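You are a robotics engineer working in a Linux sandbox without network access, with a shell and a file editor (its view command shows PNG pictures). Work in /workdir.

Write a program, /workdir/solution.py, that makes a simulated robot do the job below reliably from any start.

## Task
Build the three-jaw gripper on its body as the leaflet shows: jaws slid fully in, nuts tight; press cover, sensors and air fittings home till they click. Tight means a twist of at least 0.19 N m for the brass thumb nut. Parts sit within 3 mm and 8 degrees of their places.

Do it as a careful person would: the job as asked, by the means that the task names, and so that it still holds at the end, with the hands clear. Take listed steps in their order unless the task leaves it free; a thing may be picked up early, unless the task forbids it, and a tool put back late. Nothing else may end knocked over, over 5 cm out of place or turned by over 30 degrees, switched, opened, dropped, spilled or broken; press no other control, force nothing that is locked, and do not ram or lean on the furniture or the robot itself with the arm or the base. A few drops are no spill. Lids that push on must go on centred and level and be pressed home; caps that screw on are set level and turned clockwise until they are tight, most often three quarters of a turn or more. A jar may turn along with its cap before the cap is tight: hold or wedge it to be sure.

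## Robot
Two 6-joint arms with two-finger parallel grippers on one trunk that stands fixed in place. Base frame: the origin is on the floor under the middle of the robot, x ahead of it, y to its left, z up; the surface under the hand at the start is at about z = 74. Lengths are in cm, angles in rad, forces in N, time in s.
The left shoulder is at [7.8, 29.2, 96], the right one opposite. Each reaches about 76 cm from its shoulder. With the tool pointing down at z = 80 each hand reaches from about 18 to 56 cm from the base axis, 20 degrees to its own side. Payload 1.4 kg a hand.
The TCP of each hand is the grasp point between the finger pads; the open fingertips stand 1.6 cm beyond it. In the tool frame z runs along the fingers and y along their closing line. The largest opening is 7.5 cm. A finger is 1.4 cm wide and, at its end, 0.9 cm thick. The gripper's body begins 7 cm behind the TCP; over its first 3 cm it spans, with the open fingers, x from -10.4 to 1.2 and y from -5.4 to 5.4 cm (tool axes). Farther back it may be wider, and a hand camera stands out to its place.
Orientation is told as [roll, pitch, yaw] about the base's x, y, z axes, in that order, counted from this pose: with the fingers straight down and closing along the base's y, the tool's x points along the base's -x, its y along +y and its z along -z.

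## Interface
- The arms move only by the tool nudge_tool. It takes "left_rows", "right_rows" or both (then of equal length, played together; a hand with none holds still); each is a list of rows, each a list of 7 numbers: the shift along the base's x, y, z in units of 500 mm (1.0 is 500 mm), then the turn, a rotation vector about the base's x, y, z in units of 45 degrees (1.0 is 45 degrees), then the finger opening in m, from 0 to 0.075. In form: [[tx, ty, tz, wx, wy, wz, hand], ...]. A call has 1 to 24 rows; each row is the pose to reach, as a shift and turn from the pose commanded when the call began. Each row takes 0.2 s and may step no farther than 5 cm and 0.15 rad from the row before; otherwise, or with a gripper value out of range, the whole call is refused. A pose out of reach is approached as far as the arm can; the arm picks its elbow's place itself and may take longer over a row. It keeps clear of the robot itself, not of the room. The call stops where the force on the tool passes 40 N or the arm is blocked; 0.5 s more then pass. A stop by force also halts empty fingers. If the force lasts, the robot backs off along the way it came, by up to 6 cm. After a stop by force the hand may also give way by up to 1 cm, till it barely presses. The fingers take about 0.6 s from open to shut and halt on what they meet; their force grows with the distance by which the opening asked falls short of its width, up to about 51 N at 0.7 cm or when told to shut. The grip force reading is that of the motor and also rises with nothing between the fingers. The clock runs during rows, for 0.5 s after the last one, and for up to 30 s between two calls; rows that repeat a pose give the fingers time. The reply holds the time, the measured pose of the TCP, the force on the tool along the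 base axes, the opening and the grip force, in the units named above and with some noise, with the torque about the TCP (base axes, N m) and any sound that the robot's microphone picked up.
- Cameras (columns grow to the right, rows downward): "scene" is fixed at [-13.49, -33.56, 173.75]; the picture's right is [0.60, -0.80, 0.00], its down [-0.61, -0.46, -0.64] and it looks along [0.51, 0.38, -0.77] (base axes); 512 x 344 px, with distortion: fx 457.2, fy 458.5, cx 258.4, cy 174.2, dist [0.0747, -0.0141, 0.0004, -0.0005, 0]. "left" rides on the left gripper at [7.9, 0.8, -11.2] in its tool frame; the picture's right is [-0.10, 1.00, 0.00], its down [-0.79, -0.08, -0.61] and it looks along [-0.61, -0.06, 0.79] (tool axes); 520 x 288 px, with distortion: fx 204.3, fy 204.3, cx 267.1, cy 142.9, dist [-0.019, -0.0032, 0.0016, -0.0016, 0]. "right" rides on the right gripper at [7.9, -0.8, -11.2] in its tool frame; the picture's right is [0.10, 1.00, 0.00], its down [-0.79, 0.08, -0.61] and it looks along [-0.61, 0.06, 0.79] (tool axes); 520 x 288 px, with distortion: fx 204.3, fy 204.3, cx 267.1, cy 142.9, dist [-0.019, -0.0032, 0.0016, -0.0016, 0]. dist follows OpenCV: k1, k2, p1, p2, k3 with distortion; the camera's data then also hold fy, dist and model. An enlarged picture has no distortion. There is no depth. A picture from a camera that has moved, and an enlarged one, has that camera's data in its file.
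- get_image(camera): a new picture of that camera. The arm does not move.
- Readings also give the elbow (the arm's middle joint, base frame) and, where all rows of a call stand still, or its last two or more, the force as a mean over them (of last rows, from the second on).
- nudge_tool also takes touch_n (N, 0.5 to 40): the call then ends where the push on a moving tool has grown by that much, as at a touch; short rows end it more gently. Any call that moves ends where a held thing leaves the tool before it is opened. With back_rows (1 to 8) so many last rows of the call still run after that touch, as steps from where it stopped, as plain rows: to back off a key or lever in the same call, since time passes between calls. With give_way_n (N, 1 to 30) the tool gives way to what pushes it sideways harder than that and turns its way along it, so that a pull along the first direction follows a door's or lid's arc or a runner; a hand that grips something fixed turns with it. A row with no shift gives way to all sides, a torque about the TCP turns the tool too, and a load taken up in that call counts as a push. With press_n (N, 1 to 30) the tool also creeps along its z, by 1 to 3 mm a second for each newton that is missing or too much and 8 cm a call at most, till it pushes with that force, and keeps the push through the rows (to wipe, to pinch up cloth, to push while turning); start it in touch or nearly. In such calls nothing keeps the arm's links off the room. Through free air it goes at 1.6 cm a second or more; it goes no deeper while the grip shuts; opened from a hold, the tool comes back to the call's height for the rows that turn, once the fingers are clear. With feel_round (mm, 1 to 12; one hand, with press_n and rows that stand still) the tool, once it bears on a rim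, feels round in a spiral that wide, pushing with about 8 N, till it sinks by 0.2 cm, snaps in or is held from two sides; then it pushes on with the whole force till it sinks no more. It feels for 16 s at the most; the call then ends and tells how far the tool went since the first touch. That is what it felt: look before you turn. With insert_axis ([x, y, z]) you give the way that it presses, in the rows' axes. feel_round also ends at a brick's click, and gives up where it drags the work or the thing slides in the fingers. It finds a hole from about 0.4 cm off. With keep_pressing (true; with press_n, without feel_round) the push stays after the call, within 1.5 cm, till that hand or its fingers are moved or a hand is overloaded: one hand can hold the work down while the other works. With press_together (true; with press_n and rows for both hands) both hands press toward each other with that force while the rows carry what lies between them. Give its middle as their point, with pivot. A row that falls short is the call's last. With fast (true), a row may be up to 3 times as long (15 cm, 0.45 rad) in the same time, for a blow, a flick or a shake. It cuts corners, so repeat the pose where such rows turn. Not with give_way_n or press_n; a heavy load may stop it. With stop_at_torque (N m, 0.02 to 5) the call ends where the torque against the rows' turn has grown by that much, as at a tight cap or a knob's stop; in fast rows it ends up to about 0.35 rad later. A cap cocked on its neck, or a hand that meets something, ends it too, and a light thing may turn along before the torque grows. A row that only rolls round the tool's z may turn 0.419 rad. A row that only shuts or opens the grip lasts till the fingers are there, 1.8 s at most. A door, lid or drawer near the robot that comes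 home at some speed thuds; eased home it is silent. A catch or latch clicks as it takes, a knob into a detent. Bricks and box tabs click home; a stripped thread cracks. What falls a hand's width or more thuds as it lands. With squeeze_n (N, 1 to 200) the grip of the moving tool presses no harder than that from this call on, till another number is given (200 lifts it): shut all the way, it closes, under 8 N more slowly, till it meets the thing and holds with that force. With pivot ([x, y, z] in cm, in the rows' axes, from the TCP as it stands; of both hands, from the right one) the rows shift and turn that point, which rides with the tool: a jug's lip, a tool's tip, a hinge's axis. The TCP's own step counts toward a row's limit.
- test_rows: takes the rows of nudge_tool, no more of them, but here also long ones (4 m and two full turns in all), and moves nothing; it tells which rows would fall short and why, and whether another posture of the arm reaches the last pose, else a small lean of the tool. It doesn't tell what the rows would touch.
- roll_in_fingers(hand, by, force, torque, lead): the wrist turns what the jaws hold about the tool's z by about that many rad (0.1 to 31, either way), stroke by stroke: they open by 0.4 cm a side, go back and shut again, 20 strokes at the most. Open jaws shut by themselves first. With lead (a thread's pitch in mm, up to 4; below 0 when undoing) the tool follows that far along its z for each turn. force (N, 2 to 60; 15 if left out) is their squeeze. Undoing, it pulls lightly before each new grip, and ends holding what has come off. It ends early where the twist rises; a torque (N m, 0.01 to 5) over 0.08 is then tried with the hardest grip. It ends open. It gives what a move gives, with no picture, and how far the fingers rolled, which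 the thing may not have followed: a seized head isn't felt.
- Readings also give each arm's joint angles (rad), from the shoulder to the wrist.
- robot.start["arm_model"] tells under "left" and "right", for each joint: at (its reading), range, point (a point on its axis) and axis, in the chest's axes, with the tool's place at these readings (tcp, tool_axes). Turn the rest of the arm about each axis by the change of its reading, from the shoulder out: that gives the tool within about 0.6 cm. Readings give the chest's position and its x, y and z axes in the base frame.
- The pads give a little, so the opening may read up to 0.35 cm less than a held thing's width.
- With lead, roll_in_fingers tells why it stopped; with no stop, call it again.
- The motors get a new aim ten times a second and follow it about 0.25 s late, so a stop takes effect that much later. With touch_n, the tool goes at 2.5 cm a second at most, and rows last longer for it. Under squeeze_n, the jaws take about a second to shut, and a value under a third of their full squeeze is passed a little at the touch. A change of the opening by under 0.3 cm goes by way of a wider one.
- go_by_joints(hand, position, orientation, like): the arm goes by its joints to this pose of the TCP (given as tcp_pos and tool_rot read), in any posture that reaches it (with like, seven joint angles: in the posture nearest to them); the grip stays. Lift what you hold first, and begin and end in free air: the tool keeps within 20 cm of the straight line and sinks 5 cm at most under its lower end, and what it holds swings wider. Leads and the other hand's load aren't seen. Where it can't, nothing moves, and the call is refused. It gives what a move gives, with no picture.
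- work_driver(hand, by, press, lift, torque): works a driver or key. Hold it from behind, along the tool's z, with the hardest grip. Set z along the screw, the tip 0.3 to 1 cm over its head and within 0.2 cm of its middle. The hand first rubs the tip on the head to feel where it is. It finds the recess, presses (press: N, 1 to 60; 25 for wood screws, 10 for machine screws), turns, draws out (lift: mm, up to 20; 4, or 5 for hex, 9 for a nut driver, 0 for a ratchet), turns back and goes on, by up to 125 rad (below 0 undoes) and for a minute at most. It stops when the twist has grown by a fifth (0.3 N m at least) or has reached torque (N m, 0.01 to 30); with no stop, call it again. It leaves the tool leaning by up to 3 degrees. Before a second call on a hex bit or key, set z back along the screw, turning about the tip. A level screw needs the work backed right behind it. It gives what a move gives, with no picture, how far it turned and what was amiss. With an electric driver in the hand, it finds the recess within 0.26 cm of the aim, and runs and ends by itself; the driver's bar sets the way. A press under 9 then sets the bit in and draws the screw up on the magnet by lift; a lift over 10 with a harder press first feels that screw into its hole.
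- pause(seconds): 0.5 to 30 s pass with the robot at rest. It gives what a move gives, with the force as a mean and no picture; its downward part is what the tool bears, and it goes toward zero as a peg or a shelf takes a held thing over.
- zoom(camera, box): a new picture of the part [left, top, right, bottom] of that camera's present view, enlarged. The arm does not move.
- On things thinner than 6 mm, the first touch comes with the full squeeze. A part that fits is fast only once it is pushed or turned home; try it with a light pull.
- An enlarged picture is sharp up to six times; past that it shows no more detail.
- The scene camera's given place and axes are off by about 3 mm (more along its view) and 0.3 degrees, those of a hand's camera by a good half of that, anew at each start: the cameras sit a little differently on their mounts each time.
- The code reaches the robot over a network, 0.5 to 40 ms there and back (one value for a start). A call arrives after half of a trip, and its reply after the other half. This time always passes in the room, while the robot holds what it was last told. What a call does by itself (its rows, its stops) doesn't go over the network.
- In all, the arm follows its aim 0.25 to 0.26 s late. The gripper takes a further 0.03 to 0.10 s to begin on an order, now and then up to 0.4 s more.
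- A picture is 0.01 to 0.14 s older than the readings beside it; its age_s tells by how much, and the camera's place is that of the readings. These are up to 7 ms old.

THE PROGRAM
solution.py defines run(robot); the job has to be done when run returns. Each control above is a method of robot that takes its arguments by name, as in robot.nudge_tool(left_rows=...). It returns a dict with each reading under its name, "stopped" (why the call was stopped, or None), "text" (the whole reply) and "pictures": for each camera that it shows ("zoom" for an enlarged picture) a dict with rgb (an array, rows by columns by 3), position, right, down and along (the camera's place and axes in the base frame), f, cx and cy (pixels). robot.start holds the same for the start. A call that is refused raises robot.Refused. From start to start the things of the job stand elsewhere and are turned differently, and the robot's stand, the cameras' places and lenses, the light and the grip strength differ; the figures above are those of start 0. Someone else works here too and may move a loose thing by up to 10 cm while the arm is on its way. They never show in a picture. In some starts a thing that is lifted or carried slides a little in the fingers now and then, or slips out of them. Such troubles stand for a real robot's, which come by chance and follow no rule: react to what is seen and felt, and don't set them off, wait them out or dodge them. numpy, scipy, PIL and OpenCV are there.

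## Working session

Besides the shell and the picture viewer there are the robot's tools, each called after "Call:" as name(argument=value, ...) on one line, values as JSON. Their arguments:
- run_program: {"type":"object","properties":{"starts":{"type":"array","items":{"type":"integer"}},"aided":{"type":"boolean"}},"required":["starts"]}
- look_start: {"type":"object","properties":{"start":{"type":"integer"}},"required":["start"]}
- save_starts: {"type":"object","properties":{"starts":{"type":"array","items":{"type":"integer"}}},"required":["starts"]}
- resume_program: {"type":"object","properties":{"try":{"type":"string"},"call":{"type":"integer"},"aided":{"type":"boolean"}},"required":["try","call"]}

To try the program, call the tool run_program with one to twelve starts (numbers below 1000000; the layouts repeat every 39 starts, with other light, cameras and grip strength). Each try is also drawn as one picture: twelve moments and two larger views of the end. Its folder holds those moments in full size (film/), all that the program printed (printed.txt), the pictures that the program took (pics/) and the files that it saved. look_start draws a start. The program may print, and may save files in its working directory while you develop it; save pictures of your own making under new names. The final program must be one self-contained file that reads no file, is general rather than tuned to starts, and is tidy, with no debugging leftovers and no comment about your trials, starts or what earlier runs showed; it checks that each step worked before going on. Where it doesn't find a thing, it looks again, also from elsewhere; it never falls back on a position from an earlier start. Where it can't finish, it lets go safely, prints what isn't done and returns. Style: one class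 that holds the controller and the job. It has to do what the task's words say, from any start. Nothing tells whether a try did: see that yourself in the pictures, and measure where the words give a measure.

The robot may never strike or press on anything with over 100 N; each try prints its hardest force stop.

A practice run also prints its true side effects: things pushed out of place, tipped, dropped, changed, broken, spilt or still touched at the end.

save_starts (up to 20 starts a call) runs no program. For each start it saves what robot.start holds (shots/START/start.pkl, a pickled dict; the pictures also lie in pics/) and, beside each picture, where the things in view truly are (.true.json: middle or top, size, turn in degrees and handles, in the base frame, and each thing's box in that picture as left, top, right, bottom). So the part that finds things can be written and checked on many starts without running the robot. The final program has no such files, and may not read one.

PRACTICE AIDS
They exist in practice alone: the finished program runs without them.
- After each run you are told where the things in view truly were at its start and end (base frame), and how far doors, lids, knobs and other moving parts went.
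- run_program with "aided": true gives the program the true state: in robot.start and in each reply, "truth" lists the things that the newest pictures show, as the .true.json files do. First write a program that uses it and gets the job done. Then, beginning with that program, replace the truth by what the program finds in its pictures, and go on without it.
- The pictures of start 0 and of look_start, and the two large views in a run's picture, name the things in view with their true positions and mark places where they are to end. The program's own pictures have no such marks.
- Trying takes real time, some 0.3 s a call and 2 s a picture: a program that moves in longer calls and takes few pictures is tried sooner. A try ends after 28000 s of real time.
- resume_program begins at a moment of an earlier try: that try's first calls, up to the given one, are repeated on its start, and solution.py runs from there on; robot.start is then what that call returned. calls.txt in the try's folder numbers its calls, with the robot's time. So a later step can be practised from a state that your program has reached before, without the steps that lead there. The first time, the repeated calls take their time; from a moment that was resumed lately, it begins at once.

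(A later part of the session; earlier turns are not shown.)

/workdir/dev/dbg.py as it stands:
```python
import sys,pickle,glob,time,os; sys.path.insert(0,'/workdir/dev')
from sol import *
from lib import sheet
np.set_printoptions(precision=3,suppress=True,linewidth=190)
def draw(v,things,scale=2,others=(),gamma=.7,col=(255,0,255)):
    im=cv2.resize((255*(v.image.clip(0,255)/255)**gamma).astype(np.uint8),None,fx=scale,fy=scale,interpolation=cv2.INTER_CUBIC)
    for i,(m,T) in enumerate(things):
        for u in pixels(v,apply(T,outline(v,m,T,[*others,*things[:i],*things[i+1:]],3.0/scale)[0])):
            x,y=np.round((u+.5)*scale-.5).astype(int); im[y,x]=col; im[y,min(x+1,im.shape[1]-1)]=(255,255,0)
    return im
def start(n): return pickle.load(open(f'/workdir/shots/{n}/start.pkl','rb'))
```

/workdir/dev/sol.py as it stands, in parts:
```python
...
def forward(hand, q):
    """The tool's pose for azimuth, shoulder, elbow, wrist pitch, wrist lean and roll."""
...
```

```bash
cd /workdir; cat src/g_skills.py src/h_job.py
```

```text
    # ---- seeing the work

    def stack(self, slot):
        return [part for part in self.built if slot is not None and part.goal.slot == slot]

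    def find_stack(self, view, B, stack):
        """The pose of a jaw with what is on it, which may have slid out of its slot a little."""
        foot, shift = stack[0].goal.seat, B @ inv(self.body)
        shape = mesh([s for p in stack for s in placed(p.kind.shape.solids, inv(foot) @ p.goal.seat)])
        others = [(BODY, B)] + [(p.kind.shape, shift @ p.T) for p in self.loose + self.built if p not in stack]
        fits = [track(view, shape, B @ foot @ pose((x, 0, 0)), (0.3, 0.05, 0.03, 0.005, 0.005, 0.015), others,
                      (6, 4, 3, 2), 3) for x in (0, 0.2, 0.45, 0.8, 1.2, 1.7, 2.2)]
        T, support = max(fits, key=lambda fit: fit[1])
        self.show(view, "stack", [(shape, T)], support, twist(inv(B @ foot) @ T))
        if support < 0.25:
            raise Trouble("a jaw is not seen well")
        for part in stack:
            part.T = inv(shift) @ T @ inv(foot) @ part.goal.seat
        return T

    def sight(self, arm, goal):
        """Looks at a goal. Returns the view, and the body's and the seat's pose as this view has them."""
        view = self.look(arm, apply(self.body @ goal.seat, np.array([(0, 0, 0), (0, 0, goal.entry)])), 3.5)
        others = [(p.kind.shape, p.T) for p in self.loose + self.built]
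        fits = [track(view, BODY, T, (0.3, 0.3, 0.3, 0.01, 0.01, 0.01), others, (8, 5, 3, 2, 2))
                for T in [self.body] + slide(view, BODY, [self.body], 40, others)]
        B, support = max(fits, key=lambda fit: fit[1])
        self.show(view, "body", [(BODY, B)], support, twist(inv(self.body) @ B))
        if support < 0.4:
            raise Trouble("the body is not seen well")
        below = [part for part in self.stack(goal.slot) if part.goal is not goal]
        if not below:
            return view, B, B @ goal.seat
        return view, B, self.find_stack(view, B, below) @ inv(below[0].goal.seat) @ goal.seat

    def locate(self, arm, part):
        """Finds a part that has been put in. Returns its pose as the view has it, and its twist from its seat."""
        goal, shape = part.goal, part.kind.shape
        view, B, seat = self.sight(arm, goal)
        others = [(other, B @ inv(self.body) @ T) for other, T in self.things(part)]
        shifts = [(x, 0, 0) for x in np.arange(0, 4.1, 0.4)] if part.kind is JAW else [
            (0, 0, z) for z in np.arange(0, goal.entry + 0.1, 0.35)]
        fits = [track(view, shape, T, (0.15, 0.15, 0.2, 0.04, 0.04, 0.08), others, (8, 5, 3, 2, 2), 3)
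                for T in seat @ pose(shifts)]
        T, support = max(fits, key=lambda fit: fit[1] - 0.03 * norm(fit[0][:3, 3] - seat[:3, 3]))
        miss = twist(inv(seat) @ T) * (1, 1, 1, 1, 1, not part.kind.axial)
        self.show(view, "done", [(shape, T)], part.kind.name, support, miss)
        if support < 0.35:
            return None, None
        part.T = self.body @ inv(B) @ T
        return T, miss

    def view_of(self, goal, turn):
        """Brings a camera to see a goal; each turn gives another view. Returns the arm."""
        middle = apply(self.body @ goal.seat, (0, 0, 1.0))
        choices = [(abs(q[5] - 0.7 * (-1) ** turn * (turn > 0)) + 0.05 * norm(middle - ARM_BASE[arm.hand]), arm, X)
                   for arm in self.arms for away in (18, 21, 24)
                   for X, q in zip(*self.viewpoints(arm, middle, away, (0.2, 0.35, 0.5)))]
        if not choices:
            raise Trouble(f"no view of the {goal.kind.name}")
        _, arm, X = min(choices, key=lambda choice: choice[0])
        self.travel(arm, X)
        return arm

    # ---- putting parts in

    def line_up(self, arm, goal, over):
        """Measures the held part and its seat, and comes to rest with the part at this pose from the seat."""
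        self.measure_held(arm)
        seat = self.sight(arm, goal)[2]
        self.carry(arm, seat @ over, speed=6, shake=1.0)
        self.measure_held(arm)
        return self.sight(arm, goal)[2]

    def dips(self, arm, goal):
        """Dips the held part at its hole or stud again and again, each time allowing for the last miss.

        Whenever it may have entered, this yields the seat and the pose that the part was aimed at."""
        for aims in ([(0, 0), (0, 0)], [(0, 0), (0.12, 0), (-0.12, 0)], [(0, 0), (0, 0.12), (0, -0.12)]):
            seat, shift = self.line_up(arm, goal, lift(goal.entry + 0.8)), np.zeros(3)
            for aim in aims:
                mouth = seat @ pose((*aim, goal.entry))
                for _ in range(4):
                    self.carry(arm, mouth @ pose(shift + 0.7 * UP), mouth @ pose(shift - 0.7 * UP), speed=1.5)
                    miss = self.off(arm, mouth)
                    self.log("dip", aim, miss)
                    if miss[2] < -0.34 or norm(miss[:2]) < 0.09:
                        yield seat, mouth @ pose(shift - 0.7 * UP)
                        break
                    shift[:2] -= 0.6 * np.clip(miss[:2], -0.4, 0.4)
            self.carry(arm, seat @ lift(goal.entry + 2.0), speed=4)
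        raise Trouble(f"the {goal.kind.name} does not go in")

    def enter_hole(self, arm, goal, push):
        """Finds the hole or stud, so that the held part sinks under this push. Returns the seat."""
        for seat, aim in self.dips(arm, goal):
            self.carry(arm, aim @ lift(-0.15), speed=1.5, force=-push * UP)
            self.log("probe", self.off(arm, seat @ lift(goal.entry)))
            if self.off(arm, seat)[2] < goal.entry - 0.5 - 0.03 * push:
                return seat

    def lower_in(self, arm, goal):
        """Lowers the held part into the bore or onto a stud, and lets it go."""
        seat = self.enter_hole(arm, goal, 0.0 if goal.kind is RING else 1.0)
        force = seat[:3, :3] @ (-0.5 * (goal.slot is not None), 0, -1.5)
        for k in range(9):
            height = self.off(arm, seat)[2]
            if height < goal.release + 0.05:
                break
            self.carry(arm, seat @ lift(max(height - 1.5, goal.release - 0.1)), speed=2, force=force, shake=0.5 * (k > 3))
            self.log("lower", self.off(arm, seat))
        if self.off(arm, seat)[2] > goal.release + 0.6:
            raise Trouble(f"the {goal.kind.name} sticks on its way down")
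        self.relax(arm)
        self.let_go(arm)

    def press_in(self, arm, goal):
        """Presses the held part in, harder and harder, till it clicks."""
        self.clicked = False
        seat = self.enter_hole(arm, goal, 1.0 if goal.kind is COVER else 6.0)
        for push in (4, 7, 10, 14, 18, 22, 25)[goal.kind is not COVER:]:
            if self.clicked:
                break
            self.carry(arm, seat @ lift(max(self.off(arm, seat)[2] - 0.3, 0)), speed=2, force=-push * UP)
            self.log("press", push, self.off(arm, seat))
        if not self.clicked:
            raise Trouble(f"the {goal.kind.name} does not click")
        goal.clicked = True
        self.relax(arm)
        self.let_go(arm)

    def push_jaw(self, arm, seat):
        """Slides the held jaw on till it is home. The push is aimed at its foot, so that it doesn't tilt and jam."""
        inward = -seat[:3, 0]
        for k in range(8):
            out = self.off(arm, seat)[0]
            last = out < 0.9
            self.carry(arm, seat @ pose((max(out - 1.5, 0), 0, 0)), speed=1.5, force=inward * (3 if last else 2),
                       shake=0.6 * (last or k > 3))
            self.log("push", self.off(arm, seat), twist(inv(seat) @ arm.tool @ arm.held.T)[3:])
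            if last and self.off(arm, seat)[0] < 0.1:
                break
        for push in (1.5, 0.5):
            self.move(arm, arm.tool, force=push * inward)

    def slide_in(self, arm, goal):
        """Sets the held jaw's nose on the ledge before its slot and slides it in."""
        for _ in range(4):
            seat, shift = self.line_up(arm, goal, pose((MOUTH, 0, 0.7))), np.zeros(3)
            for _ in range(6):
                mouth = seat @ pose(shift + (MOUTH, 0, 0))
                self.carry(arm, mouth @ lift(0.7), mouth @ lift(-0.25), speed=1.5)
                miss = self.off(arm, seat @ pose((MOUTH, 0, 0)), (-2.5, 0, 0))
                self.log("land", miss)
                if abs(miss[1]) < 0.1 and abs(miss[0]) < 0.2:
                    break
                shift[:2] -= 0.6 * np.clip(miss[:2], -0.4, 0.4)
            for out, force in ((3.3, (-1, 0, -1.5)), (2.5, (-1.5, 0, -0.5))):
                self.carry(arm, seat @ pose((out, shift[1], 0)), speed=1.5, force=seat[:3, :3] @ force)
            self.measure_held(arm)
            nose = self.off(arm, seat, (-2.5, 0, 0))
            self.log("nose", nose, twist(inv(seat) @ arm.tool @ arm.held.T)[3:])
            if nose[0] < 3.1:
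                self.push_jaw(arm, seat)
                self.let_go(arm, 1.0)
                return
            self.back_out(arm, goal)
        raise Trouble("the jaw does not enter its slot")

    def start_nut(self, arm, goal):
        """Sets the held nut level on its stud, starts it on the thread and lets it go."""
        for seat, _ in self.dips(arm, goal):
            self.measure_held(arm)
            seat = self.sight(arm, goal)[2]
            miss = self.off(arm, seat)
            self.log("perch", miss)
            if norm(miss[:2]) < 0.13 and miss[2] < goal.entry - 0.05:
                poses = pose(seat[:3, 3]) @ about(2, -np.arange(0, 1.3, 0.2)) @ pose(-seat[:3, 3]) @ arm.tool
                free = np.cumprod(backward(arm.hand, poses)[1] > 0.03).astype(bool)
                self.move(arm, arm.tool, *poses[free], force=seat[:3, :3] @ (-0.5, 0, -2))
                self.relax(arm)
                self.let_go(arm, 1.2, 3.0)
                return

    def back_out(self, arm, goal):
        """Takes the held part out of its slot or hole, or off its stud."""
        seat = self.body @ goal.seat
        self.relax(arm)
        out, _, height = self.off(arm, seat)
        if goal.kind is JAW and height < 1 and out < MOUTH + 0.5:
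            self.move(arm, pose((MOUTH + 0.6 - out) * seat[:3, 0]) @ arm.tool, speed=2, force=1.5 * seat[:3, 0])
        self.move(arm, lift(max(goal.entry + 2.5 - height, 0.5)) @ arm.tool, speed=3)

    # ---- finishing what has been put in

    def regrip(self, part):
        """Grips a part that is on the body. Returns the arm."""
        grips = self.grips(part.kind)
        cost, poses = self.options(part.kind, grips, rise(part.T), 1.2, part)
        a, g = np.unravel_index((cost + grips.dislike).argmin(), cost.shape)
        if not np.isfinite(cost[a, g]):
            raise Trouble(f"the {part.kind.name} cannot be gripped again")
        plan = Rec(arm=self.arms[a], part=part, take=poses[a, g], width=grips.widths[g])
        plan.arm.opening = plan.width + 1.2
        self.travel(plan.arm, lift(5) @ plan.take)
        self.close_on(plan)
        return plan.arm

    def slide_home(self, slot):
        """Grips the topmost part on a jaw and pushes the jaw fully in."""
        stack = self.stack(slot)
        arm = self.regrip(stack[-1])
        width, arm.held = arm.held.width, None
        view, B, seat = self.sight(arm, stack[0].goal)
        arm.held = Rec(kind=JAW, T=inv(arm.tool) @ self.find_stack(view, B, stack), width=width)
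        try:
            self.push_jaw(arm, seat)
        finally:
            self.let_go(arm, 1.2)
        return arm

    def stroke(self, arm, nut):
        """The longest free clockwise sweep of the tool round a nut, as turns of the tool a tenth of a rad apart."""
        best, things = [], self.things(nut)
        for pitch in (0.15, 0.0, 0.3, -0.15, 0.45, 0.6, -0.3):
            turns = leaning(-np.arange(0, 4 * np.pi, 0.1), pitch)
            poses = tool_at(apply(nut.T, NUT_GRIP) + np.array([[[0, 0, 3]], [[0, 0, 0]]]), turns, PAD)
            free = (backward(arm.hand, poses)[1].min(0) > 0.13) & (self.clearance(None, poses[1], 3.7, things) > 0.5)
            for first, last in np.flatnonzero(np.diff(np.r_[0, free, 0])).reshape(-1, 2):
                best = turns[first:last] if last - first > len(best) + 3 else best
        return best

    def turn_nut(self, arm, poses, inward, pace, idle):
        """One stroke with the nut gripped, in pieces that get short once the twist grows. Idle collects the
        readings of the free turning. Returns how many of the poses were used, and whether the nut is tight."""
        done, firm = 0, 0
        while done < len(poses) - 1:
            piece = poses[done + 1:done + 1 + pace]
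            done += len(piece)
            self.move(arm, *piece, force=0.7 * inward - UP)
            reading = (arm.torque + np.cross(arm.tool[:3, 3] - apply(arm.tool, PAD), arm.force) / 100)[2]
            torque = reading - np.median(idle)
            self.log("twist", done, reading, torque) if torque > 0.09 else None
            firm = firm + 1 if torque > TIGHT + 0.04 else 0
            if firm > 2 or (firm > 1 and torque > TIGHT + 0.13):
                return done, True
            if torque > 0.1:
                pace = 1
            else:
                idle.append(reading)
                pace = max(pace, 3)
        return done, False

    def tighten(self, nut):
        """Turns a nut down stroke by stroke till it is tight on its sleeve. Returns the arm."""
        arm, turns = max(((arm, self.stroke(arm, nut)) for arm in self.arms),
                         key=lambda choice: len(choice[1]) * (1.0 if choice[0].parked else 1.3))
        self.log("stroke", arm.hand, len(turns), len(turns) and np.degrees(np.arcsin(-turns[0][2, 0])))
        if len(turns) < 5:
            raise Trouble("there is no room to turn a nut")
        inward, idle = -(self.body @ nut.goal.seat)[:3, 0], [0.1] * 3
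        arm.opening = 3.7
        self.travel(arm, tool_at(apply(nut.T, NUT_GRIP) + 3 * UP, turns[0], PAD))
        for _ in range(600 // len(turns)):
            T, miss = self.locate(arm, nut)
            if T is None or norm(miss[:2]) > 0.4:
                raise Trouble("the nut is not seen on its stud")
            poses = tool_at(apply(T, NUT_GRIP), turns, PAD)
            self.reach(arm, poses[0])
            self.pinch(arm, NUT.holds[0][1], NUT)
            done, tight = self.turn_nut(arm, poses, inward, 13 if miss[2] > 0.35 else 3, idle)
            if tight:
                for push in (2.5, 1.5, 0.5):
                    self.move(arm, arm.tool, force=push * inward)
                self.let_go(arm, 1.3, 3.0)
                nut.tight = miss[2] < 0.35
                return arm
            self.relax(arm)
            self.grip(arm, 3.7, 2)
            self.move(arm, *poses[done::-1])
        raise Trouble("a nut does not get tight")

    def finish(self, part, arm=None):
        """Checks a part that has been put in and does one thing that it still needs. Returns the arm that did it,
        or None if nothing is left to do."""
        goal = part.goal
        for turn in range(3):
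            arm = self.view_of(goal, turn) if turn or arm is None else arm
            T, miss = self.locate(arm, part)
            if T is not None or goal.clicked:
                break
        else:
            self.built.remove(part)
            raise Trouble(f"the {part.kind.name} is not in its place")
        if goal.clicked:
            part.T = self.body @ goal.seat
            return None
        if part.kind is NUT and not part.tight and norm(miss[:2]) < 0.3:
            return self.tighten(part)
        if goal.slot is not None and part.kind in (JAW, NUT):
            jaw = self.stack(goal.slot)[0]
            return self.slide_home(goal.slot) if (inv(self.body @ jaw.goal.seat) @ jaw.T)[0, 3] > 0.18 else None
        if goal.skill != self.press_in and norm(miss[:3]) < 0.3 and norm(miss[3:]) < 0.13:
            return None
        arm = self.regrip(part)
        self.built.remove(part)
        self.put_in(arm, goal, True)
        return arm

    # ---- the steps

    def steps(self):
        """The leaflet's steps in their order, each as a list of goals.

        Entry is the height over its seat at which a part meets its hole or stud; it is let go at release."""
        def goals(kind, skill, seats, entry, release=0.0):
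            way = [lift(h) for h in (release, (release + entry) / 2, entry + 0.5, entry + 3)]
            if kind is JAW:
                way = pose([(0, 0, 0), (MOUTH / 2, 0, 0), (MOUTH, 0, 0), (MOUTH, 0, 3)])
            if kind is NUT:
                way[1] = way[0] @ about(2, -0.8)
            return [Rec(kind=kind, skill=skill, seat=seat, entry=entry, release=release, way=self.body @ seat @ way,
                        slot=k if kind.count == 3 else None, clicked=False, done=False) for k, seat in enumerate(seats)]

        jaws = about(2, SLOTS) @ pose((STUD_RADIUS, 0, LEDGE))
        return [goals(RING, self.lower_in, [lift(BORE_FLOOR)], BODY_TOP - BORE_FLOOR, 3.0),
                goals(PISTON, self.lower_in, [lift(BORE_FLOOR + 1.2)], BODY_TOP - BORE_FLOOR - 1.2, 0.15),
                goals(JAW, self.slide_in, jaws, 0.0),
                goals(COVER, self.press_in, [lift(BODY_TOP)], 1.16),
                goals(BLOCK, self.lower_in, jaws @ lift(1.4), STUD_TOP - 1.75),
                goals(SLEEVE, self.lower_in, jaws @ lift(2.83), STUD_TOP - 2.83, 0.4),
                goals(NUT, self.start_nut, jaws @ lift(5.03), STUD_TOP - 5.03, 0.6),
                goals(FITTING, self.press_in, pose([(PORT_X, y, PORT_TOP - 1.3) for y in FITTING_PORTS]), 1.3),
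                goals(SENSOR, self.press_in, pose([(PORT_X, y, PORT_TOP - 1.3) for y in SENSOR_PORTS]), 1.3)]

    def still_held(self, arm):
        if arm.held and arm.width < min(arm.held.width - 0.45, 0.5 * arm.held.width):
            arm.held = None
        return arm.held is not None

    def put_in(self, arm, goal, again=False):
        """Does the goal's skill with the held part. If that fails, the part is taken out again."""
        try:
            if again:
                self.back_out(arm, goal)
            goal.skill(arm, goal)
        except Trouble:
            arm.shunned.append(arm.tool)
            if self.still_held(arm):
                self.back_out(arm, goal)
            raise
        finally:
            if arm.held is None:
                self.built.append(Rec(kind=goal.kind, T=self.body @ goal.seat, goal=goal, tight=False))

    def fetch(self, goals, attempt):
        """Takes a part for one of the goals and puts it in, or sets it down where it can be gripped better."""
        kind = goals[0].kind
        if not any(part.kind is kind for part in self.loose):
            self.survey([kind], 3.0 * (-1) ** attempt * (attempt % 3))
        parts = [part for part in self.loose if part.kind is kind]
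        plan = self.plan(parts, goals) if parts else None
        self.log("plan", kind.name, plan and (plan.cost, plan.arm.hand, plan.part.T[:3, 3], plan.goal.way[0][:3, 3]))
        if plan is None:
            self.loose = [part for part in self.loose if part not in parts]
            raise Trouble(f"no {kind.name} is found that can be gripped")
        plan = self.take(plan)
        self.measure_held(plan.arm)
        if plan.goal.seat is None:
            self.set_down(plan.arm, self.bring(plan.arm, [plan.goal]))
        else:
            self.put_in(plan.arm, self.bring(plan.arm, goals))
        return plan.arm

    def recover(self):
        """Frees both hands: what they hold goes to a free spot of the table."""
        for arm in self.arms:
            for attempt in range(3):
                try:
                    if self.still_held(arm):
                        kind = arm.held.kind
                        self.set_down(arm, self.bring(arm, list(self.spots(kind, kind.rests[:1 + attempt], None))))
                    elif not arm.parked:
                        self.relax(arm)
                        self.let_go(arm, 0.9 * (arm.opening == 0), max(0.5, min(5.0, TRAVEL_HEIGHT - arm.tool[2, 3])))
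                    break
                except Trouble as trouble:
                    self.log("TROUBLE in recovery", trouble)

    def do_step(self, goals):
        """Works at a step till all its goals are seen to be met, or it has gone wrong too often."""
        arm, troubles = None, 0
        for _ in range(8 + 8 * len(goals)):
            begun = [part for part in self.built if part.goal in goals and not part.goal.done]
            try:
                if begun:
                    arm = self.finish(begun[0], arm)
                    begun[0].goal.done = arm is None
                else:
                    arm = self.fetch([goal for goal in goals if not goal.done], troubles)
            except Trouble as trouble:
                print(f"Trying again: {trouble}.")
                self.log("TROUBLE", trouble)
                arm, troubles = None, troubles + 1
                self.recover()
            if all(goal.done for goal in goals):
                self.log("STEP DONE", goals[0].kind.name)
                return
        raise Trouble(f"the step with the {goals[0].kind.name} is not done, nor those after it")

    def work(self):
        try:
            self.prepare()
            self.survey(KINDS)
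            steps = self.steps()
            for goals in steps:
                self.do_step(goals)
            nuts = next(goals for goals in steps if goals[0].kind is NUT)
            for goal in nuts:
                goal.done = False
            self.do_step(nuts)
            print("The gripper is built.")
        except Trouble as trouble:
            print(f"Not finished: {trouble}.")
            self.recover()
        for arm in self.arms:
            if not arm.parked:
                self.park(arm)


def run(robot):
    Assembly(robot).work()
```

```bash
cd /workdir; cat dev/main.py dev/harness.py dev/build.py dev/sum.py dev/lg.sh dev/v.py; tail -12 src/e_robot.py; python3 dev/sum.py 030 60
```

```text
import sys; sys.path.insert(0,'/workdir/dev')
from harness import *
def run(robot):
    s=Dbg(robot)
    try: s.work()
    except Exception: traceback.print_exc(file=sys.stdout)
    s.close()
import sys; sys.path.insert(0,'/workdir/dev')
from dbg import *
import sol,traceback
class Counting:
    def __init__(s,r): s._r=r; s.n=0; s.start=r.start; s.Refused=r.Refused
    def __getattr__(s,k):
        f=getattr(s._r,k)
        def g(**kw):
            s.n+=1; r=f(**kw); s.last=(k,kw); return r
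        return g
class Dbg(Assembly):
    def __init__(s,robot):
        os.makedirs('v',exist_ok=True); s.k=0; s.f=open('log.txt','w',buffering=1); s.moves=[]; s.t0=time.time(); c=Counting(robot); c.start={**c.start,'pictures':c.start['pictures'] if len(c.start.get('pictures',{}))==3 else start(0)['pictures']}; super().__init__(c)
    def log(s,*a): print(f"[{s.robot.n} {s.reply.get('t',0):.0f}s]",*[np.round(x,3) if isinstance(x,(np.ndarray,float)) else x for x in a],file=s.f)
    def show(s,view,tag,things,*a):
        things=[t for t in things if t[1] is not None]; s.k+=1; name=f'v/{s.k:03d}_{tag}'
        cv2.imwrite(name+'.jpg',draw(view,things,1.0 if 0 else 2)[...,::-1],[1,88]); s.log(name,*a)
        d=dict(view.__dict__); d['image']=cv2.imencode('.png',view.image.astype(np.uint8))[1]; d['covers']=[(-2*m.points[0,1],T) for m,T in view.covers[:1]]
        pickle.dump((d,[T for _,T in things],dict(body=s.body,leaflet=s.leaflet,built=[(p.kind.name,p.T) for p in s.built])),open(name+'.pkl','wb'))
    def play(s,arm,joints,**kw):
        q0=arm.q
        try: super().play(arm,joints,**kw)
        finally:
            s.moves.append((arm.hand,q0,np.array(joints),arm.q,arm.force,arm.torque,s.robot.n))
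            if s.reply.get('heard'): s.log('HEARD',s.reply['heard'])
    def checkpoint(s,tag):
        K={k.name:k for k in KINDS}; d={k:v for k,v in s.__dict__.items() if k not in('robot','f','moves','t0','reply')}
        pickle.dump(d,open(f'cp_{tag}.pkl','wb')); s.log('CHECKPOINT',tag)
    def restore(s,f):
        K={k.name:k for k in KINDS}; d=pickle.load(open(glob.glob('/workdir/runs/'+f)[0],'rb')); rep=s.reply; s.__dict__.update(d)
        s.loose=[Rec(**p.__dict__) for p in s.loose]; s.built=[Rec(**p.__dict__) for p in s.built]
        for p in s.loose+s.built+[a.held for a in s.arms if a.held]: p.kind=K[p.kind.name]
        for p in s.built:
            if hasattr(p,'goal'): p.goal=Rec(**p.goal.__dict__); p.goal.kind=p.kind
        if hasattr(s,'g'): s.g=Rec(**s.g.__dict__); s.g.kind=K[s.g.kind.name]
        for a in s.arms: a.__dict__.setdefault('load',np.zeros(6)); a.__dict__.setdefault('shunned',[])
        s.note(rep)
    def close(s):
        pickle.dump((s.moves,[(a.sights,a.mount,a.offsets) for a in s.arms],s.body),open('moves.pkl','wb')); print('real',round(time.time()-s.t0),'cpu',round(time.process_time()))
def loadview(f):
    d,Ts,w=pickle.load(open(f,'rb')); d['image']=cv2.imdecode(d['image'],1).astype(np.float32); d['covers']=[(fingers(round(x,2)),T) for x,T in d['covers']]; return Rec(**d),Ts,Rec(**w)
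import glob
def build():
    s=''.join(open(f).read() for f in sorted(glob.glob('/workdir/src/*.py'))); open('/workdir/dev/sol.py','w').write(s); return s
if __name__=='__main__': print(len(build().splitlines()),'lines')
import sys,glob,re
# sum.py runprefix : one compact block per run
for d in sorted(glob.glob(f'/workdir/runs/{sys.argv[1]}*')):
    L=open(d+'/log.txt').read().splitlines(); print('==',d.split('/')[-1],L[-1][:14])
    print('  ',' '.join(re.sub(r'\[\d+ (\d+)s\] STEP DONE (\w+)',r'\2:\1',l) for l in L if 'STEP DONE' in l))
    T=[l[:150] for l in L if 'TROUBLE' in l or ('HEARD' in l and 'snap' not in l)]
    for l in T[:int(sys.argv[2]) if len(sys.argv)>2 else 10]: print('  ',l)
    if len(T)>10: print('   ..',len(T))
#!/bin/bash
# lg.sh run [from-line]
cut -c1-${W:-170} /workdir/runs/$1/log.txt | sed 's/np.float64//g; s/^\[\([0-9]*\) [0-9]*s\]/\1/; s/v\///' | grep -v -e _scan -e 'inspect \[\]' | tail -n +${2:-1}
import sys,glob,cv2,numpy as np; sys.path.insert(0,'/workdir/dev')
from lib import sheet
# v.py cols scale pattern...
fs=[f for p in sys.argv[3:] for f in sorted(glob.glob('/workdir/runs/'+p)) if f[-3:] in('jpg','png')]; ims=[]
for f in fs:
    im=cv2.imread(f)[...,::-1].copy(); im=cv2.resize(im,(1040,int(1040*im.shape[0]/im.shape[1]))); cv2.putText(im,f.split('/')[3][4:].replace('start','s')+' '+f.split('/')[-1][:-4],(8,36),0,1.2,(0,255,255),3); ims.append(im)
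sheet(ims,int(sys.argv[1]),'/workdir/tmp/m.png',float(sys.argv[2])); print(len(ims))
        self.body = pose((45, 0, TABLE))
        scene = self.look()
        seen = self.find_body(scene)
        if seen is not None:
            seen = self.find_body(self.look(None, apply(seen, BODY.points[:16])), seen)
        if seen is not None:
            self.body = pose((*seen[:2, 3], TABLE), twist(seen)[5] * UP)
            self.body_hint = twist(seen)[[0, 1, 5]], (0.5, 0.5, 0.006)
        self.find_leaflet(scene)
        for arm in self.arms:
            self.calibrate(arm)

== 030_start0 [1395 2355s] S
   ring:157 piston:199 jaw:415 cover:454 block:642 sleeve:791 nut:2156 fitting:2249 sensor:2339 nut:2355
   [750 1208s] TROUBLE the nut is not seen on its stud
== 030_start1 [1786 2724s] T
   ring:224 piston:262 jaw:440 cover:599 block:768 sleeve:966 nut:2089
   [136 170s] TROUBLE the ring is held so that it cannot be put in
   [264 361s] TROUBLE the left arm was stopped: stopped in row 5 (left hand): the force on the tool passed its limit at 40 N (the readings are from after
   [267 363s] TROUBLE in recovery the left arm was stopped: stopped in row 3 (left hand): the force on the tool passed its limit at 40 N (the readings ar
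   [270 366s] TROUBLE in recovery the left arm was stopped: stopped in row 3 (left hand): the force on the tool passed its limit at 40 N (the readings ar
   [273 368s] TROUBLE in recovery the left arm was stopped: stopped in row 3 (left hand): the force on the tool passed its limit at 40 N (the readings ar
   [385 548s] TROUBLE the cover does not go in
   [617 899s] TROUBLE a jaw is not seen well
   [706 1054s] TROUBLE the body is not seen well
   [918 1435s] TROUBLE the nut does not go in
   [1144 1823s] TROUBLE the body is not seen well
   [1296 2094s] TROUBLE the fitting is not recognised from close by
   [1303 2115s] TROUBLE the fitting is not recognised from close by
   [1306 2119s] TROUBLE no fitting is found that can be gripped
   [1331 2154s] TROUBLE the right hand does not get to its place
   [1347 2186s] TROUBLE the left hand does not get to its place
   [1382 2241s] TROUBLE the fitting does not click
   [1426 2297s] TROUBLE the fitting is not recognised from close by
   [1464 2340s] TROUBLE the fitting is no longer where it was
   [1475 2351s] TROUBLE no fitting is found that can be gripped
   [1488 2363s] TROUBLE no fitting is found that can be gripped
   [1504 2379s] TROUBLE no fitting is found that can be gripped
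   [1522 2406s] TROUBLE the fitting is not recognised from close by
   [1573 2459s] TROUBLE the fitting is not recognised from close by
   [1607 2504s] TROUBLE the fitting is not recognised from close by
   [1620 2516s] TROUBLE no fitting is found that can be gripped
   [1634 2533s] TROUBLE no fitting is found that can be gripped
   [1651 2550s] TROUBLE no fitting is found that can be gripped
   [1667 2581s] TROUBLE the fitting is not recognised from close by
   [1722 2645s] TROUBLE the fitting is not recognised from close by
   [1759 2694s] TROUBLE the fitting is not recognised from close by
   [1773 2706s] TROUBLE no fitting is found that can be gripped
   [1786 2724s] TROUBLE no fitting is found that can be gripped
   .. 32
== 030_start12 [1317 2179s] S
   ring:147 piston:185 jaw:426 cover:490 block:729 sleeve:847 nut:1988 fitting:2074 sensor:2163 nut:2179
   [180 262s] TROUBLE the jaw has slipped out of the fingers
   [181 263s] TROUBLE in recovery the left arm was stopped: stopped in row 1 (left hand): the held thing left the tool; the commanded pose is now the mea
   [296 435s] TROUBLE the robot's stand is in the way to the cover
   [334 500s] TROUBLE the block is not recognised from close by
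== 030_start2 [1298 2018s] S
   ring:161 piston:193 jaw:436 cover:479 block:615 sleeve:736 nut:1829 fitting:1926 sensor:2004 nut:2018
   [367 526s] TROUBLE the block is not recognised from close by
   [899 1394s] TROUBLE no nut is found that can be gripped
```

View /workdir/start0/pics/000_scene.png

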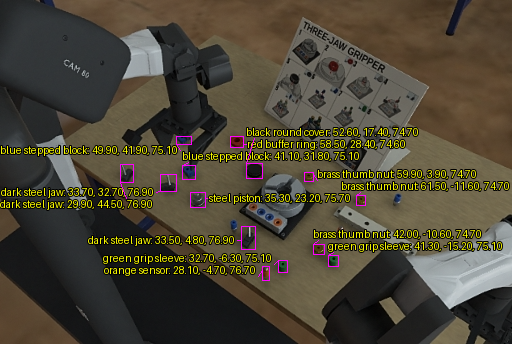

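```bash
cd /workdir; for d in runs/030*; do echo $d; tail -3 $d/printed.txt | cut -c1-200; awk '{print $2,$3}' $d/calls.txt | head -3; grep -o -E 'nudge_tool|zoom|get_image|test_rows' $d/calls.txt | sort | uniq -c; ls $d; done; du -sh runs; df -h /workdir | tail -1
```

```text
runs/030_start0
Trying again: the nut is not seen on its stud.
The gripper is built.
real 3587 cpu 479
2.6 s
4.7 s
4.7 s
     41 get_image
    975 nudge_tool
     20 test_rows
    360 zoom
calls.txt
film
film.png
log.txt
moves.pkl
pics
printed.txt
solution.py
v
runs/030_start1
Trying again: no fitting is found that can be gripped.
Not finished: the step with the fitting is not done, nor those after it.
real 4470 cpu 783
2.4 s
4.6 s
4.6 s
    118 get_image
   1057 nudge_tool
     24 test_rows
    594 zoom
calls.txt
film
film.png
log.txt
moves.pkl
pics
printed.txt
solution.py
v
runs/030_start12
Trying again: the block is not recognised from close by.
The gripper is built.
real 3440 cpu 463
2.2 s
4.3 s
4.3 s
     45 get_image
    917 nudge_tool
     22 test_rows
    334 zoom
calls.txt
film
film.png
log.txt
moves.pkl
pics
printed.txt
solution.py
v
runs/030_start2
Trying again: no nut is found that can be gripped.
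The gripper is built.
real 3188 cpu 479
2.2 s
4.4 s
4.4 s
     57 get_image
    836 nudge_tool
     20 test_rows
    386 zoom
calls.txt
film
film.png
log.txt
moves.pkl
pics
printed.txt
solution.py
v
1.6G	runs
/dev/vda        252G  3.1G   79G   4% /
```

```bash
cd /workdir; W=200 dev/lg.sh 030_start1 | awk '$1>=110 && $1<=400' | grep -v inspect | cut -c1-175
```

```text
121 plan ring ((1.6311070994523007), 'left', array([57.388, 21.461, 73.71 ]), array([42.943, 10.639, 79.2  ]))
130 098_between 0.672 [-0.146  0.207 -0.148] [0.001 0.002 0.004]
131 reach [-0.163  0.034 -0.301]
132 reach [-0.049  0.039 -0.096]
133 099_between 0.68 [-0.058 -0.109  0.12 ] [0.    0.001 0.007]
134 gripped ring left 3.75 3.9 pitch -4.915
136 100_held 0.74 [ 0.013  0.011 -0.005  0.008 -0.002 -0.093] [ 0.172 -0.012  0.891]
136 bring inf [42.943 10.639 79.2  ]
136 TROUBLE the ring is held so that it cannot be put in
136 bring 0.303 [28. -4. 74.]
140 set down [ 0.103 -0.053  0.077] [-0.4  1.   4.1]
143 plan ring ((1.1620604211052925), 'left', array([28.053, -3.85 , 74.22 ]), array([42.943, 10.639, 79.2  ]))
152 105_between 0.667 [0.031 0.146 0.008] [-0.     0.004  0.021]
153 reach [-0.039  0.03   0.096]
154 106_between 0.67 [-0.032 -0.036  0.043] [ 0.001 -0.003 -0.031]
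155 gripped ring left 3.74 3.9 pitch 5.371
157 107_held 0.621 [-0.007 -0.01  -0.003 -0.002  0.002 -0.026] [-0.056 -0.006  1.154]
157 bring 0.757 [42.943 10.639 79.2  ]
159 108_held 0.679 [ 0.004 -0.01  -0.013 -0.007  0.002 -0.051] [-0.049 -0.006  1.141]
160 109_body 0.802 [ 0.07   0.168 -0.05  -0.008  0.     0.004]
162 110_held 0.685 [ 0.008 -0.014 -0.006 -0.008 -0.002 -0.129] [-0.044 -0.005  1.135]
163 111_body 0.787 [-0.017  0.151  0.022 -0.002  0.001 -0.001]
164 dip (0, 0) [ 0.084 -0.139 -0.537]
165 probe [ 0.137 -0.047 -0.713]
169 112_body 0.804 [ 0.104  0.187  0.113  0.004 -0.004  0.006]
169 113_done ring 0.777 [ 0.013  0.011  0.056 -0.001 -0.022  0.   ]
169 STEP DONE ring
169 plan piston ((0.9143616937569853), 'left', array([48.955, 25.738, 73.832]), array([42.943, 10.639, 77.55 ]))
179 119_between 0.659 [-0.114 -0.085  0.018] [ 0.002 -0.003 -0.003]
180 reach [ 0.177 -0.128  0.134]
181 reach [-0.002 -0.073  0.001]
182 120_between 0.669 [-0.006  0.081  0.103] [-0.005 -0.001  0.   ]
183 gripped piston left 1.08 1.18 pitch 11.06
185 121_held 0.703 [-0.072 -0.004  0.136  0.007  0.012  0.016] [-0.062 -0.011  1.133]
185 bring 0.625 [42.943 10.639 77.55 ]
187 122_held 0.685 [ 0.008  0.001 -0.008 -0.    -0.003  0.002] [-0.058 -0.01   1.126]
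188 123_body 0.811 [ 0.139  0.059  0.092  0.003 -0.006  0.002]
190 124_held 0.694 [ 0.03  -0.037 -0.046 -0.022 -0.006 -0.049] [-0.034 -0.019  1.08 ]
191 125_body 0.823 [ 0.061  0.114  0.059  0.002 -0.002  0.003]
192 dip (0, 0) [-0.153  0.242 -0.317]
193 dip (0, 0) [-0.088 -0.136 -0.925]
194 probe [-0.104 -0.011 -1.404]
195 lower [ 0.036  0.012 -0.227]
199 126_body 0.788 [ 0.13   0.084  0.101  0.002 -0.004  0.004]
199 127_done piston 0.639 [ 0.008 -0.     0.005 -0.005 -0.004 -0.   ]
199 STEP DONE piston
199 plan jaw ((0.6732565474702897), 'left', array([22.582, 56.446, 74.446]), array([41.11 ,  7.266, 78.274]))
207 130_between 0.727 [ 0.015 -0.132 -0.082] [-0.002  0.005  0.003]
208 reach [-0.035 -0.134 -0.01 ]
209 131_between 0.74 [-0.014  0.003  0.017] [-0.004  0.004 -0.009]
210 gripped jaw left 0.43 0.6 pitch 13.621
212 132_held 0.692 [-0.047 -0.011  0.081 -0.012  0.02  -0.007] [-0.109  0.002  1.175]
212 bring 0.337 [41.11   7.266 78.274]
215 133_held 0.737 [-0.115  0.018  0.129  0.012  0.01  -0.016] [-0.213  0.008  1.305]
216 134_body 0.82 [ 0.001 -0.222  0.077 -0.005 -0.002 -0.001]
218 135_held 0.71 [ 0.196  0.008 -0.253 -0.003 -0.034  0.007] [-0.06   0.018  1.044]
219 136_body 0.801 [ 0.017 -0.058  0.035 -0.004  0.001  0.001]
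220 land [-0.053 -0.071 -0.088]
223 137_held 0.76 [-0.019  0.054  0.09   0.027 -0.006  0.   ] [-0.086  0.044  1.134]
223 nose [ 2.02 -0.04 -0.04] [-0.027 -0.008 -0.006]
224 push [ 0.609 -0.032  0.006] [-0.006 -0.008  0.007]
225 push [-0.198 -0.096 -0.031] [-0.006 -0.006  0.013]
230 138_body 0.787 [ 0.123  0.028  0.09  -0.002  0.002  0.002]
230 139_done jaw 0.661 [-0.038 -0.037 -0.088 -0.008  0.04   0.017]
230 plan jaw ((0.6964281099234298), 'left', array([27.583,  8.555, 73.809]), array([40.939, 13.915, 78.274]))
240 145_between 0.762 [-0.035  0.083 -0.007] [-0.001  0.     0.003]
241 reach [-0.005  0.093  0.07 ]
242 146_between 0.765 [-0.065 -0.026  0.096] [-0.001 -0.002 -0.003]
243 gripped jaw left 0.45 0.6 pitch 11.672
245 147_held 0.788 [ 0.057  0.01  -0.036 -0.003 -0.005  0.009] [-0.061  0.012  1.06 ]
245 bring 0.364 [40.939 13.915 78.274]
247 148_held 0.777 [-0.092 -0.005  0.13   0.004  0.016  0.003] [-0.135  0.002  1.19 ]
248 149_body 0.685 [-0.072  0.054 -0.016  0.004  0.001 -0.003]
250 150_held 0.762 [ 0.008  0.004 -0.01   0.002 -0.001 -0.   ] [-0.128  0.004  1.18 ]
251 151_body 0.736 [-0.154  0.055  0.003  0.005  0.001 -0.004]
252 land [ 0.092  0.092 -0.437]
255 152_held 0.778 [ 0.089  0.009 -0.121  0.    -0.014  0.   ] [-0.056  0.014  1.057]
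255 nose [ 2.269  0.157 -0.167] [ 0.014  0.018 -0.01 ]
256 push [ 0.303  0.108 -0.157] [ 0.006  0.018 -0.007]
257 push [-0.235  0.107 -0.102] [ 0.004  0.012 -0.005]
262 153_body 0.649 [ 0.021  0.055  0.06  -0.003 -0.002  0.002]
262 154_done jaw 0.672 [ 0.024  0.073 -0.149  0.022 -0.008 -0.006]
262 plan jaw ((1.0632263435513778), 'left', array([56.014, 44.962, 73.982]), array([46.782, 10.738, 78.274]))
264 TROUBLE the left arm was stopped: stopped in row 5 (left hand): the force on the tool passed its limit at 40 N (the readings are from after the stop); the commanded pose i
267 TROUBLE in recovery the left arm was stopped: stopped in row 3 (left hand): the force on the tool passed its limit at 40 N (the readings are from after the stop); the comm
270 TROUBLE in recovery the left arm was stopped: stopped in row 3 (left hand): the force on the tool passed its limit at 40 N (the readings are from after the stop); the comm
273 TROUBLE in recovery the left arm was stopped: stopped in row 3 (left hand): the force on the tool passed its limit at 40 N (the readings are from after the stop); the comm
273 plan jaw ((1.0632263435513778), 'left', array([56.014, 44.962, 73.982]), array([46.782, 10.738, 78.274]))
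281 158_between 0.643 [0.843 0.331 0.133] [ 0.002  0.016 -0.009]
282 reach [-0.09  -0.045  0.941]
283 reach [-0.183 -0.099  0.108]
284 reach [ 0.013 -0.051  0.027]
285 159_between 0.726 [ 0.089 -0.126  0.129] [ 0.005  0.021 -0.02 ]
286 gripped jaw left 0.49 0.6 pitch 23.846
288 160_held 0.681 [ 0.078 -0.017  0.072 -0.012 -0.051  0.032] [ 0.053 -0.004  1.048]
288 bring 0.473 [46.782 10.738 78.274]
291 161_held 0.692 [-0.099  0.017  0.072  0.012  0.037 -0.013] [-0.007 -0.     1.118]
292 162_body 0.674 [-0.04  -0.059  0.124 -0.008  0.009 -0.001]
294 163_held 0.715 [-0.031 -0.013  0.047 -0.004  0.005  0.   ] [-0.032 -0.008  1.164]
295 164_body 0.743 [ 0.092 -0.072 -0.054 -0.009 -0.012  0.009]
296 land [-0.323  0.211 -0.161]
297 land [ 0.011 -0.079 -0.218]
300 165_held 0.735 [-0.069  0.013  0.117  0.003  0.01  -0.001] [-0.09   0.001  1.282]
300 nose [ 3.347 -0.113 -0.13 ] [ 0.003 -0.022 -0.001]
304 166_held 0.709 [ 0.166 -0.051 -0.341 -0.025 -0.012 -0.006] [ 0.062 -0.018  0.939]
305 167_body 0.667 [ 0.235  0.049  0.026 -0.003 -0.011 -0.   ]
307 168_held 0.728 [-0.091  0.006  0.215  0.011  0.001  0.004] [-0.028 -0.022  1.154]
308 169_body 0.737 [ 0.133 -0.163 -0.018 -0.008 -0.012  0.006]
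309 land [-0.314  0.263 -0.185]
310 land [ 0.085 -0.104  0.038]
311 land [ 0.089  0.138 -0.22 ]
312 land [-0.002 -0.113 -0.151]
313 land [ 0.017  0.179 -0.248]
314 land [-0.14  -0.094 -0.176]
317 170_held 0.743 [-0.025 -0.026  0.082 -0.016 -0.011 -0.009] [-0.065 -0.03   1.235]
317 nose [ 1.421 -0.285 -0.085] [-0.004  0.035  0.01 ]
318 push [-0.349 -0.242 -0.145] [-0.012  0.022  0.   ]
319 push [-0.446 -0.211 -0.201] [-0.008  0.023 -0.005]
324 171_body 0.656 [ 0.159  0.056  0.032  0.    -0.008  0.004]
324 172_done jaw 0.627 [-0.013 -0.115 -0.143  0.002  0.033 -0.035]
324 STEP DONE jaw
324 plan cover ((1.3133071298935526), 'left', array([25.625, 17.593, 73.581]), array([42.943, 10.639, 79.64 ]))
332 176_between 0.722 [-0.159  0.049 -0.098] [0.004 0.007 0.034]
333 reach [-0.049  0.078  0.326]
334 reach [0.125 0.014 0.144]
335 177_between 0.695 [0.044 0.078 0.06 ] [-0.001 -0.001 -0.01 ]
336 gripped cover left 4.44 4.6 pitch 12.175
338 178_held 0.667 [-0.004  0.014 -0.005  0.018 -0.001  0.098] [ 0.049 -0.002  1.168]
338 bring 0.637 [42.943 10.639 79.64 ]
340 179_held 0.671 [-0.012  0.017  0.028  0.019  0.001  0.117] [ 0.039 -0.002  1.196]
341 180_body 0.829 [ 0.108  0.066 -0.043 -0.002 -0.     0.004]
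343 181_held 0.685 [ 0.008  0.024 -0.023  0.021 -0.     0.082] [0.048 0.    1.172]
344 182_body 0.856 [ 0.032  0.02  -0.007 -0.002  0.     0.001]
345 dip (0, 0) [-0.016 -0.096  0.864]
346 dip (0, 0) [0.034 0.098 0.847]
347 dip (0, 0) [-0.031 -0.091  0.846]
348 dip (0, 0) [0.047 0.05  0.836]
349 probe [-0.026 -0.064  0.812]
350 dip (0, 0) [-0.021 -0.043  0.836]
351 probe [-0.037 -0.079  0.794]
353 183_held 0.667 [ 0.002  0.001 -0.005  0.002 -0.    -0.002] [ 0.049 -0.001  1.167]
354 184_body 0.832 [-0.004 -0.066  0.042 -0.    -0.002 -0.001]
356 185_held 0.661 [ 0.001 -0.003 -0.003 -0.004  0.    -0.017] [ 0.05  -0.     1.164]
357 186_body 0.854 [ 0.003 -0.062 -0.021 -0.002  0.    -0.002]
358 dip (0, 0) [0.027 0.029 0.869]
359 probe [-0.062 -0.042  0.851]
360 dip (0.12, 0) [-0.104  0.063  0.841]
361 dip (0.12, 0) [-0.101 -0.046  0.887]
362 dip (0.12, 0) [0.071 0.013 0.863]
363 probe [ 0.136 -0.098  0.849]
364 dip (-0.12, 0) [ 0.249 -0.128  0.918]
365 dip (-0.12, 0) [ 0.238 -0.09   0.918]
366 dip (-0.12, 0) [ 0.224 -0.143  0.943]
367 dip (-0.12, 0) [ 0.207 -0.079  0.894]
369 187_held 0.671 [ 0.     0.001  0.001  0.002 -0.     0.009] [ 0.05  -0.001  1.165]
370 188_body 0.829 [ 0.043  0.036  0.03  -0.     0.    -0.001]
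372 189_held 0.67 [-0.001 -0.004  0.002 -0.006  0.    -0.019] [ 0.05  -0.     1.167]
373 190_body 0.85 [ 0.001 -0.092  0.015 -0.001 -0.001 -0.003]
374 dip (0, 0) [-0.065  0.06   0.849]
375 probe [-0.058  0.092  0.819]
376 dip (0, 0.12) [0.052 0.089 0.855]
377 dip (0, 0.12) [-0.038 -0.07   0.861]
378 probe [-0.047  0.051  0.794]
379 dip (0, -0.12) [-0.051  0.165  0.86 ]
380 dip (0, -0.12) [-0.003 -0.127  0.936]
381 dip (0, -0.12) [ 0.199 -0.123  0.918]
382 dip (0, -0.12) [ 0.145 -0.151  0.904]
385 TROUBLE the cover does not go in
385 bring 0.289 [28. -4. 74.]
390 set down [0.012 0.042 0.208] [-1.5  2.2  5.2]
393 plan cover ((0.9064879382352348), 'left', array([28.105, -3.928, 74.324]), array([42.943, 10.639, 79.64 ]))
400 195_between 0.698 [ 0.009  0.054 -0.008] [-0.001 -0.002 -0.   ]
```

```bash
cd /workdir; python3 dev/v.py 3 0.55 '030_start1/v/15[3-7]*' '030_start1/v/18[1-4]*'; cat > tmp/a.py <<'E'
import sys; sys.path.insert(0,'/workdir/dev')
from harness import *
M,_,body=pickle.load(open('/workdir/runs/030_start1/moves.pkl','rb'))
np.set_printoptions(precision=2,suppress=True,linewidth=170)
for h,q0,J,q1,F,Tq,n in M:
    if 256<=n<=280 or 342<=n<=346:
        a,b,c=forward(h,q0),forward(h,J[-1]),forward(h,q1)
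        print(n,h,len(J),a[:3,3],'->',b[:3,3],'got',c[:3,3],'F',F,'T',Tq,'dq',q1-J[-1])
E
python3 tmp/a.py; sed -n 262,275p runs/030_start1/calls.txt | cut -c1-250
```

```text
9
256 left 7 [39.58 16.16 81.86] -> [41.47 13.61 82.05] got [40.6  14.47 81.91] F [-5.9  3.4 -1.1] T [ 0.11  0.   -0.04] dq [ 0.01 -0.01  0.02  0.03  0.   -0.  ]
257 left 13 [40.6  14.47 81.91] -> [42.56 12.37 82.62] got [40.88 13.99 81.96] F [ 0.   1.9 -0.8] T [0.08 0.1  0.  ] dq [0.01 0.   0.02 0.06 0.02 0.01]
258 left 1 [40.88 13.99 81.96] -> [41.67 12.93 82.28] got [40.86 14.   81.96] F [ 2.2 -1.5 -0.2] T [0.12 0.04 0.05] dq [0.01 0.01 0.   0.04 0.02 0.01]
259 left 1 [40.86 14.   81.96] -> [41.09 13.72 82.09] got [40.87 14.09 81.95] F [ 8.2 -3.5  0.5] T [0.12 0.09 0.05] dq [ 0.    0.01 -0.01  0.02  0.01  0.  ]
260 left 2 [40.87 14.09 81.95] -> [41.09 13.72 82.09] got [41.02 14.01 81.89] F [ 3.  -0.9  0.4] T [0.08 0.02 0.04] dq [ 0.    0.01 -0.    0.01  0.01  0.  ]
261 left 5 [41.02 14.01 81.89] -> [41.26 14.03 87.07] got [40.97 14.19 86.23] F [-0.9  0.1 -3.4] T [ 0.02 -0.03  0.03] dq [-0.    0.02  0.01 -0.01  0.   -0.  ]
264 left 30 [40.97 14.19 86.23] -> [56.02 44.91 83.82] got [59.04 43.9  88.15] F [ 6.8  0.4 -1.6] T [ 0.03 -0.07  0.06] dq [-0.03  0.09 -0.34  0.15 -0.03 -0.11]
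265 left 1 [59.04 43.9  88.15] -> [59.04 43.9  88.15] got [58.6  43.77 88.44] F [13.4  2.6  0.7] T [-0.04  0.12  0.  ] dq [ 0.    0.   -0.02  0.03 -0.   -0.  ]
266 left 2 [58.6  43.77 88.44] -> [59.04 43.9  88.15] got [58.6  43.77 88.44] F [12.2  3.   0.9] T [0.   0.05 0.  ] dq [ 0.    0.   -0.02  0.03 -0.   -0.  ]
267 left 3 [58.6  43.77 88.44] -> [58.14 43.65 91.69] got [58.62 43.82 88.49] F [ 9.5  2.  -0.8] T [ 0.03 -0.03 -0.01] dq [-0.   -0.06  0.25 -0.17  0.01  0.01]
268 left 1 [58.62 43.82 88.49] -> [58.62 43.82 88.49] got [58.33 43.74 88.  ] F [13.4  1.6  0.3] T [-0.01 -0.01  0.  ] dq [-0.    0.01 -0.01  0.01 -0.    0.  ]
269 left 2 [58.33 43.74 88.  ] -> [58.62 43.82 88.49] got [58.32 43.73 88.01] F [12.5  2.7  0.2] T [ 0.01  0.02 -0.04] dq [-0.    0.01 -0.01  0.01 -0.    0.  ]
270 left 3 [58.32 43.73 88.01] -> [57.76 43.52 91.64] got [58.   43.63 86.99] F [13.2  1.6  1.5] T [-0.01  0.11 -0.01] dq [-0.   -0.04  0.26 -0.18  0.01  0.  ]
271 left 1 [58.   43.63 86.99] -> [58.   43.63 86.99] got [57.87 43.64 86.95] F [11.9  2.2  1.2] T [-0.01  0.05  0.02] dq [ 0.   -0.    0.01 -0.   -0.   -0.  ]
272 left 2 [57.87 43.64 86.95] -> [58.   43.63 86.99] got [57.87 43.64 86.96] F [11.6  2.5  1.3] T [-0.03  0.06 -0.02] dq [ 0.   -0.    0.01 -0.   -0.   -0.  ]
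273 left 4 [57.87 43.64 86.96] -> [57.   43.63 91.55] got [58.32 43.77 86.94] F [14.1  2.3  1.5] T [-0.04  0.02 -0.04] dq [-0.   -0.05  0.29 -0.25 -0.    0.  ]
274 left 2 [58.32 43.77 86.94] -> [56.02 44.91 83.82] got [55.7  44.34 83.38] F [18.3  2.9 -0.9] T [-0.02  0.05 -0.05] dq [-0.01  0.03 -0.04  0.04 -0.01 -0.  ]
278 left 1 [55.7  44.34 83.38] -> [54.3  44.91 83.79] got [54.3  44.34 83.93] F [13.4  0.7  0.5] T [-0.07  0.06 -0.06] dq [-0.01  0.   -0.01  0.02 -0.01 -0.01]
280 left 4 [54.3  44.34 83.93] -> [54.23 44.54 78.35] got [54.61 44.46 80.12] F [ 1.4 -0.6  2.5] T [0.01 0.02 0.  ] dq [-0.   -0.04  0.01  0.   -0.    0.  ]
342 left 12 [43.06 10.76 85.87] -> [42.99 10.93 83.68] got [43.   10.91 83.95] F [0.  0.9 0.6] T [-0.01  0.   -0.02] dq [ 0.   -0.   -0.    0.01 -0.01 -0.  ]
345 left 6 [43.   10.91 83.95] -> [42.59 10.91 81.49] got [42.91 10.79 83.76] F [ 4.2 -1.  10.7] T [-0.29  0.34 -0.14] dq [ 0.01 -0.04 -0.03  0.05 -0.02 -0.01]
346 left 10 [42.91 10.79 83.76] -> [42.77 11.22 81.49] got [42.96 10.99 83.74] F [ 2.9 -1.3 11.4] T [-0.21  0.39 -0.02] dq [ 0.   -0.04 -0.03  0.05 -0.01  0.  ]
262 351.7 s zoom
263 359.2 s nudge_tool
264 360.6 s nudge_tool
265 361.3 s nudge_tool
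266 362.2 s nudge_tool
267 363.2 s nudge_tool
268 364.0 s nudge_tool
269 364.9 s nudge_tool
270 365.8 s nudge_tool
271 366.5 s nudge_tool
272 367.4 s nudge_tool
273 368.5 s nudge_tool
274 369.8 s nudge_tool
275 369.8 s get_image
```

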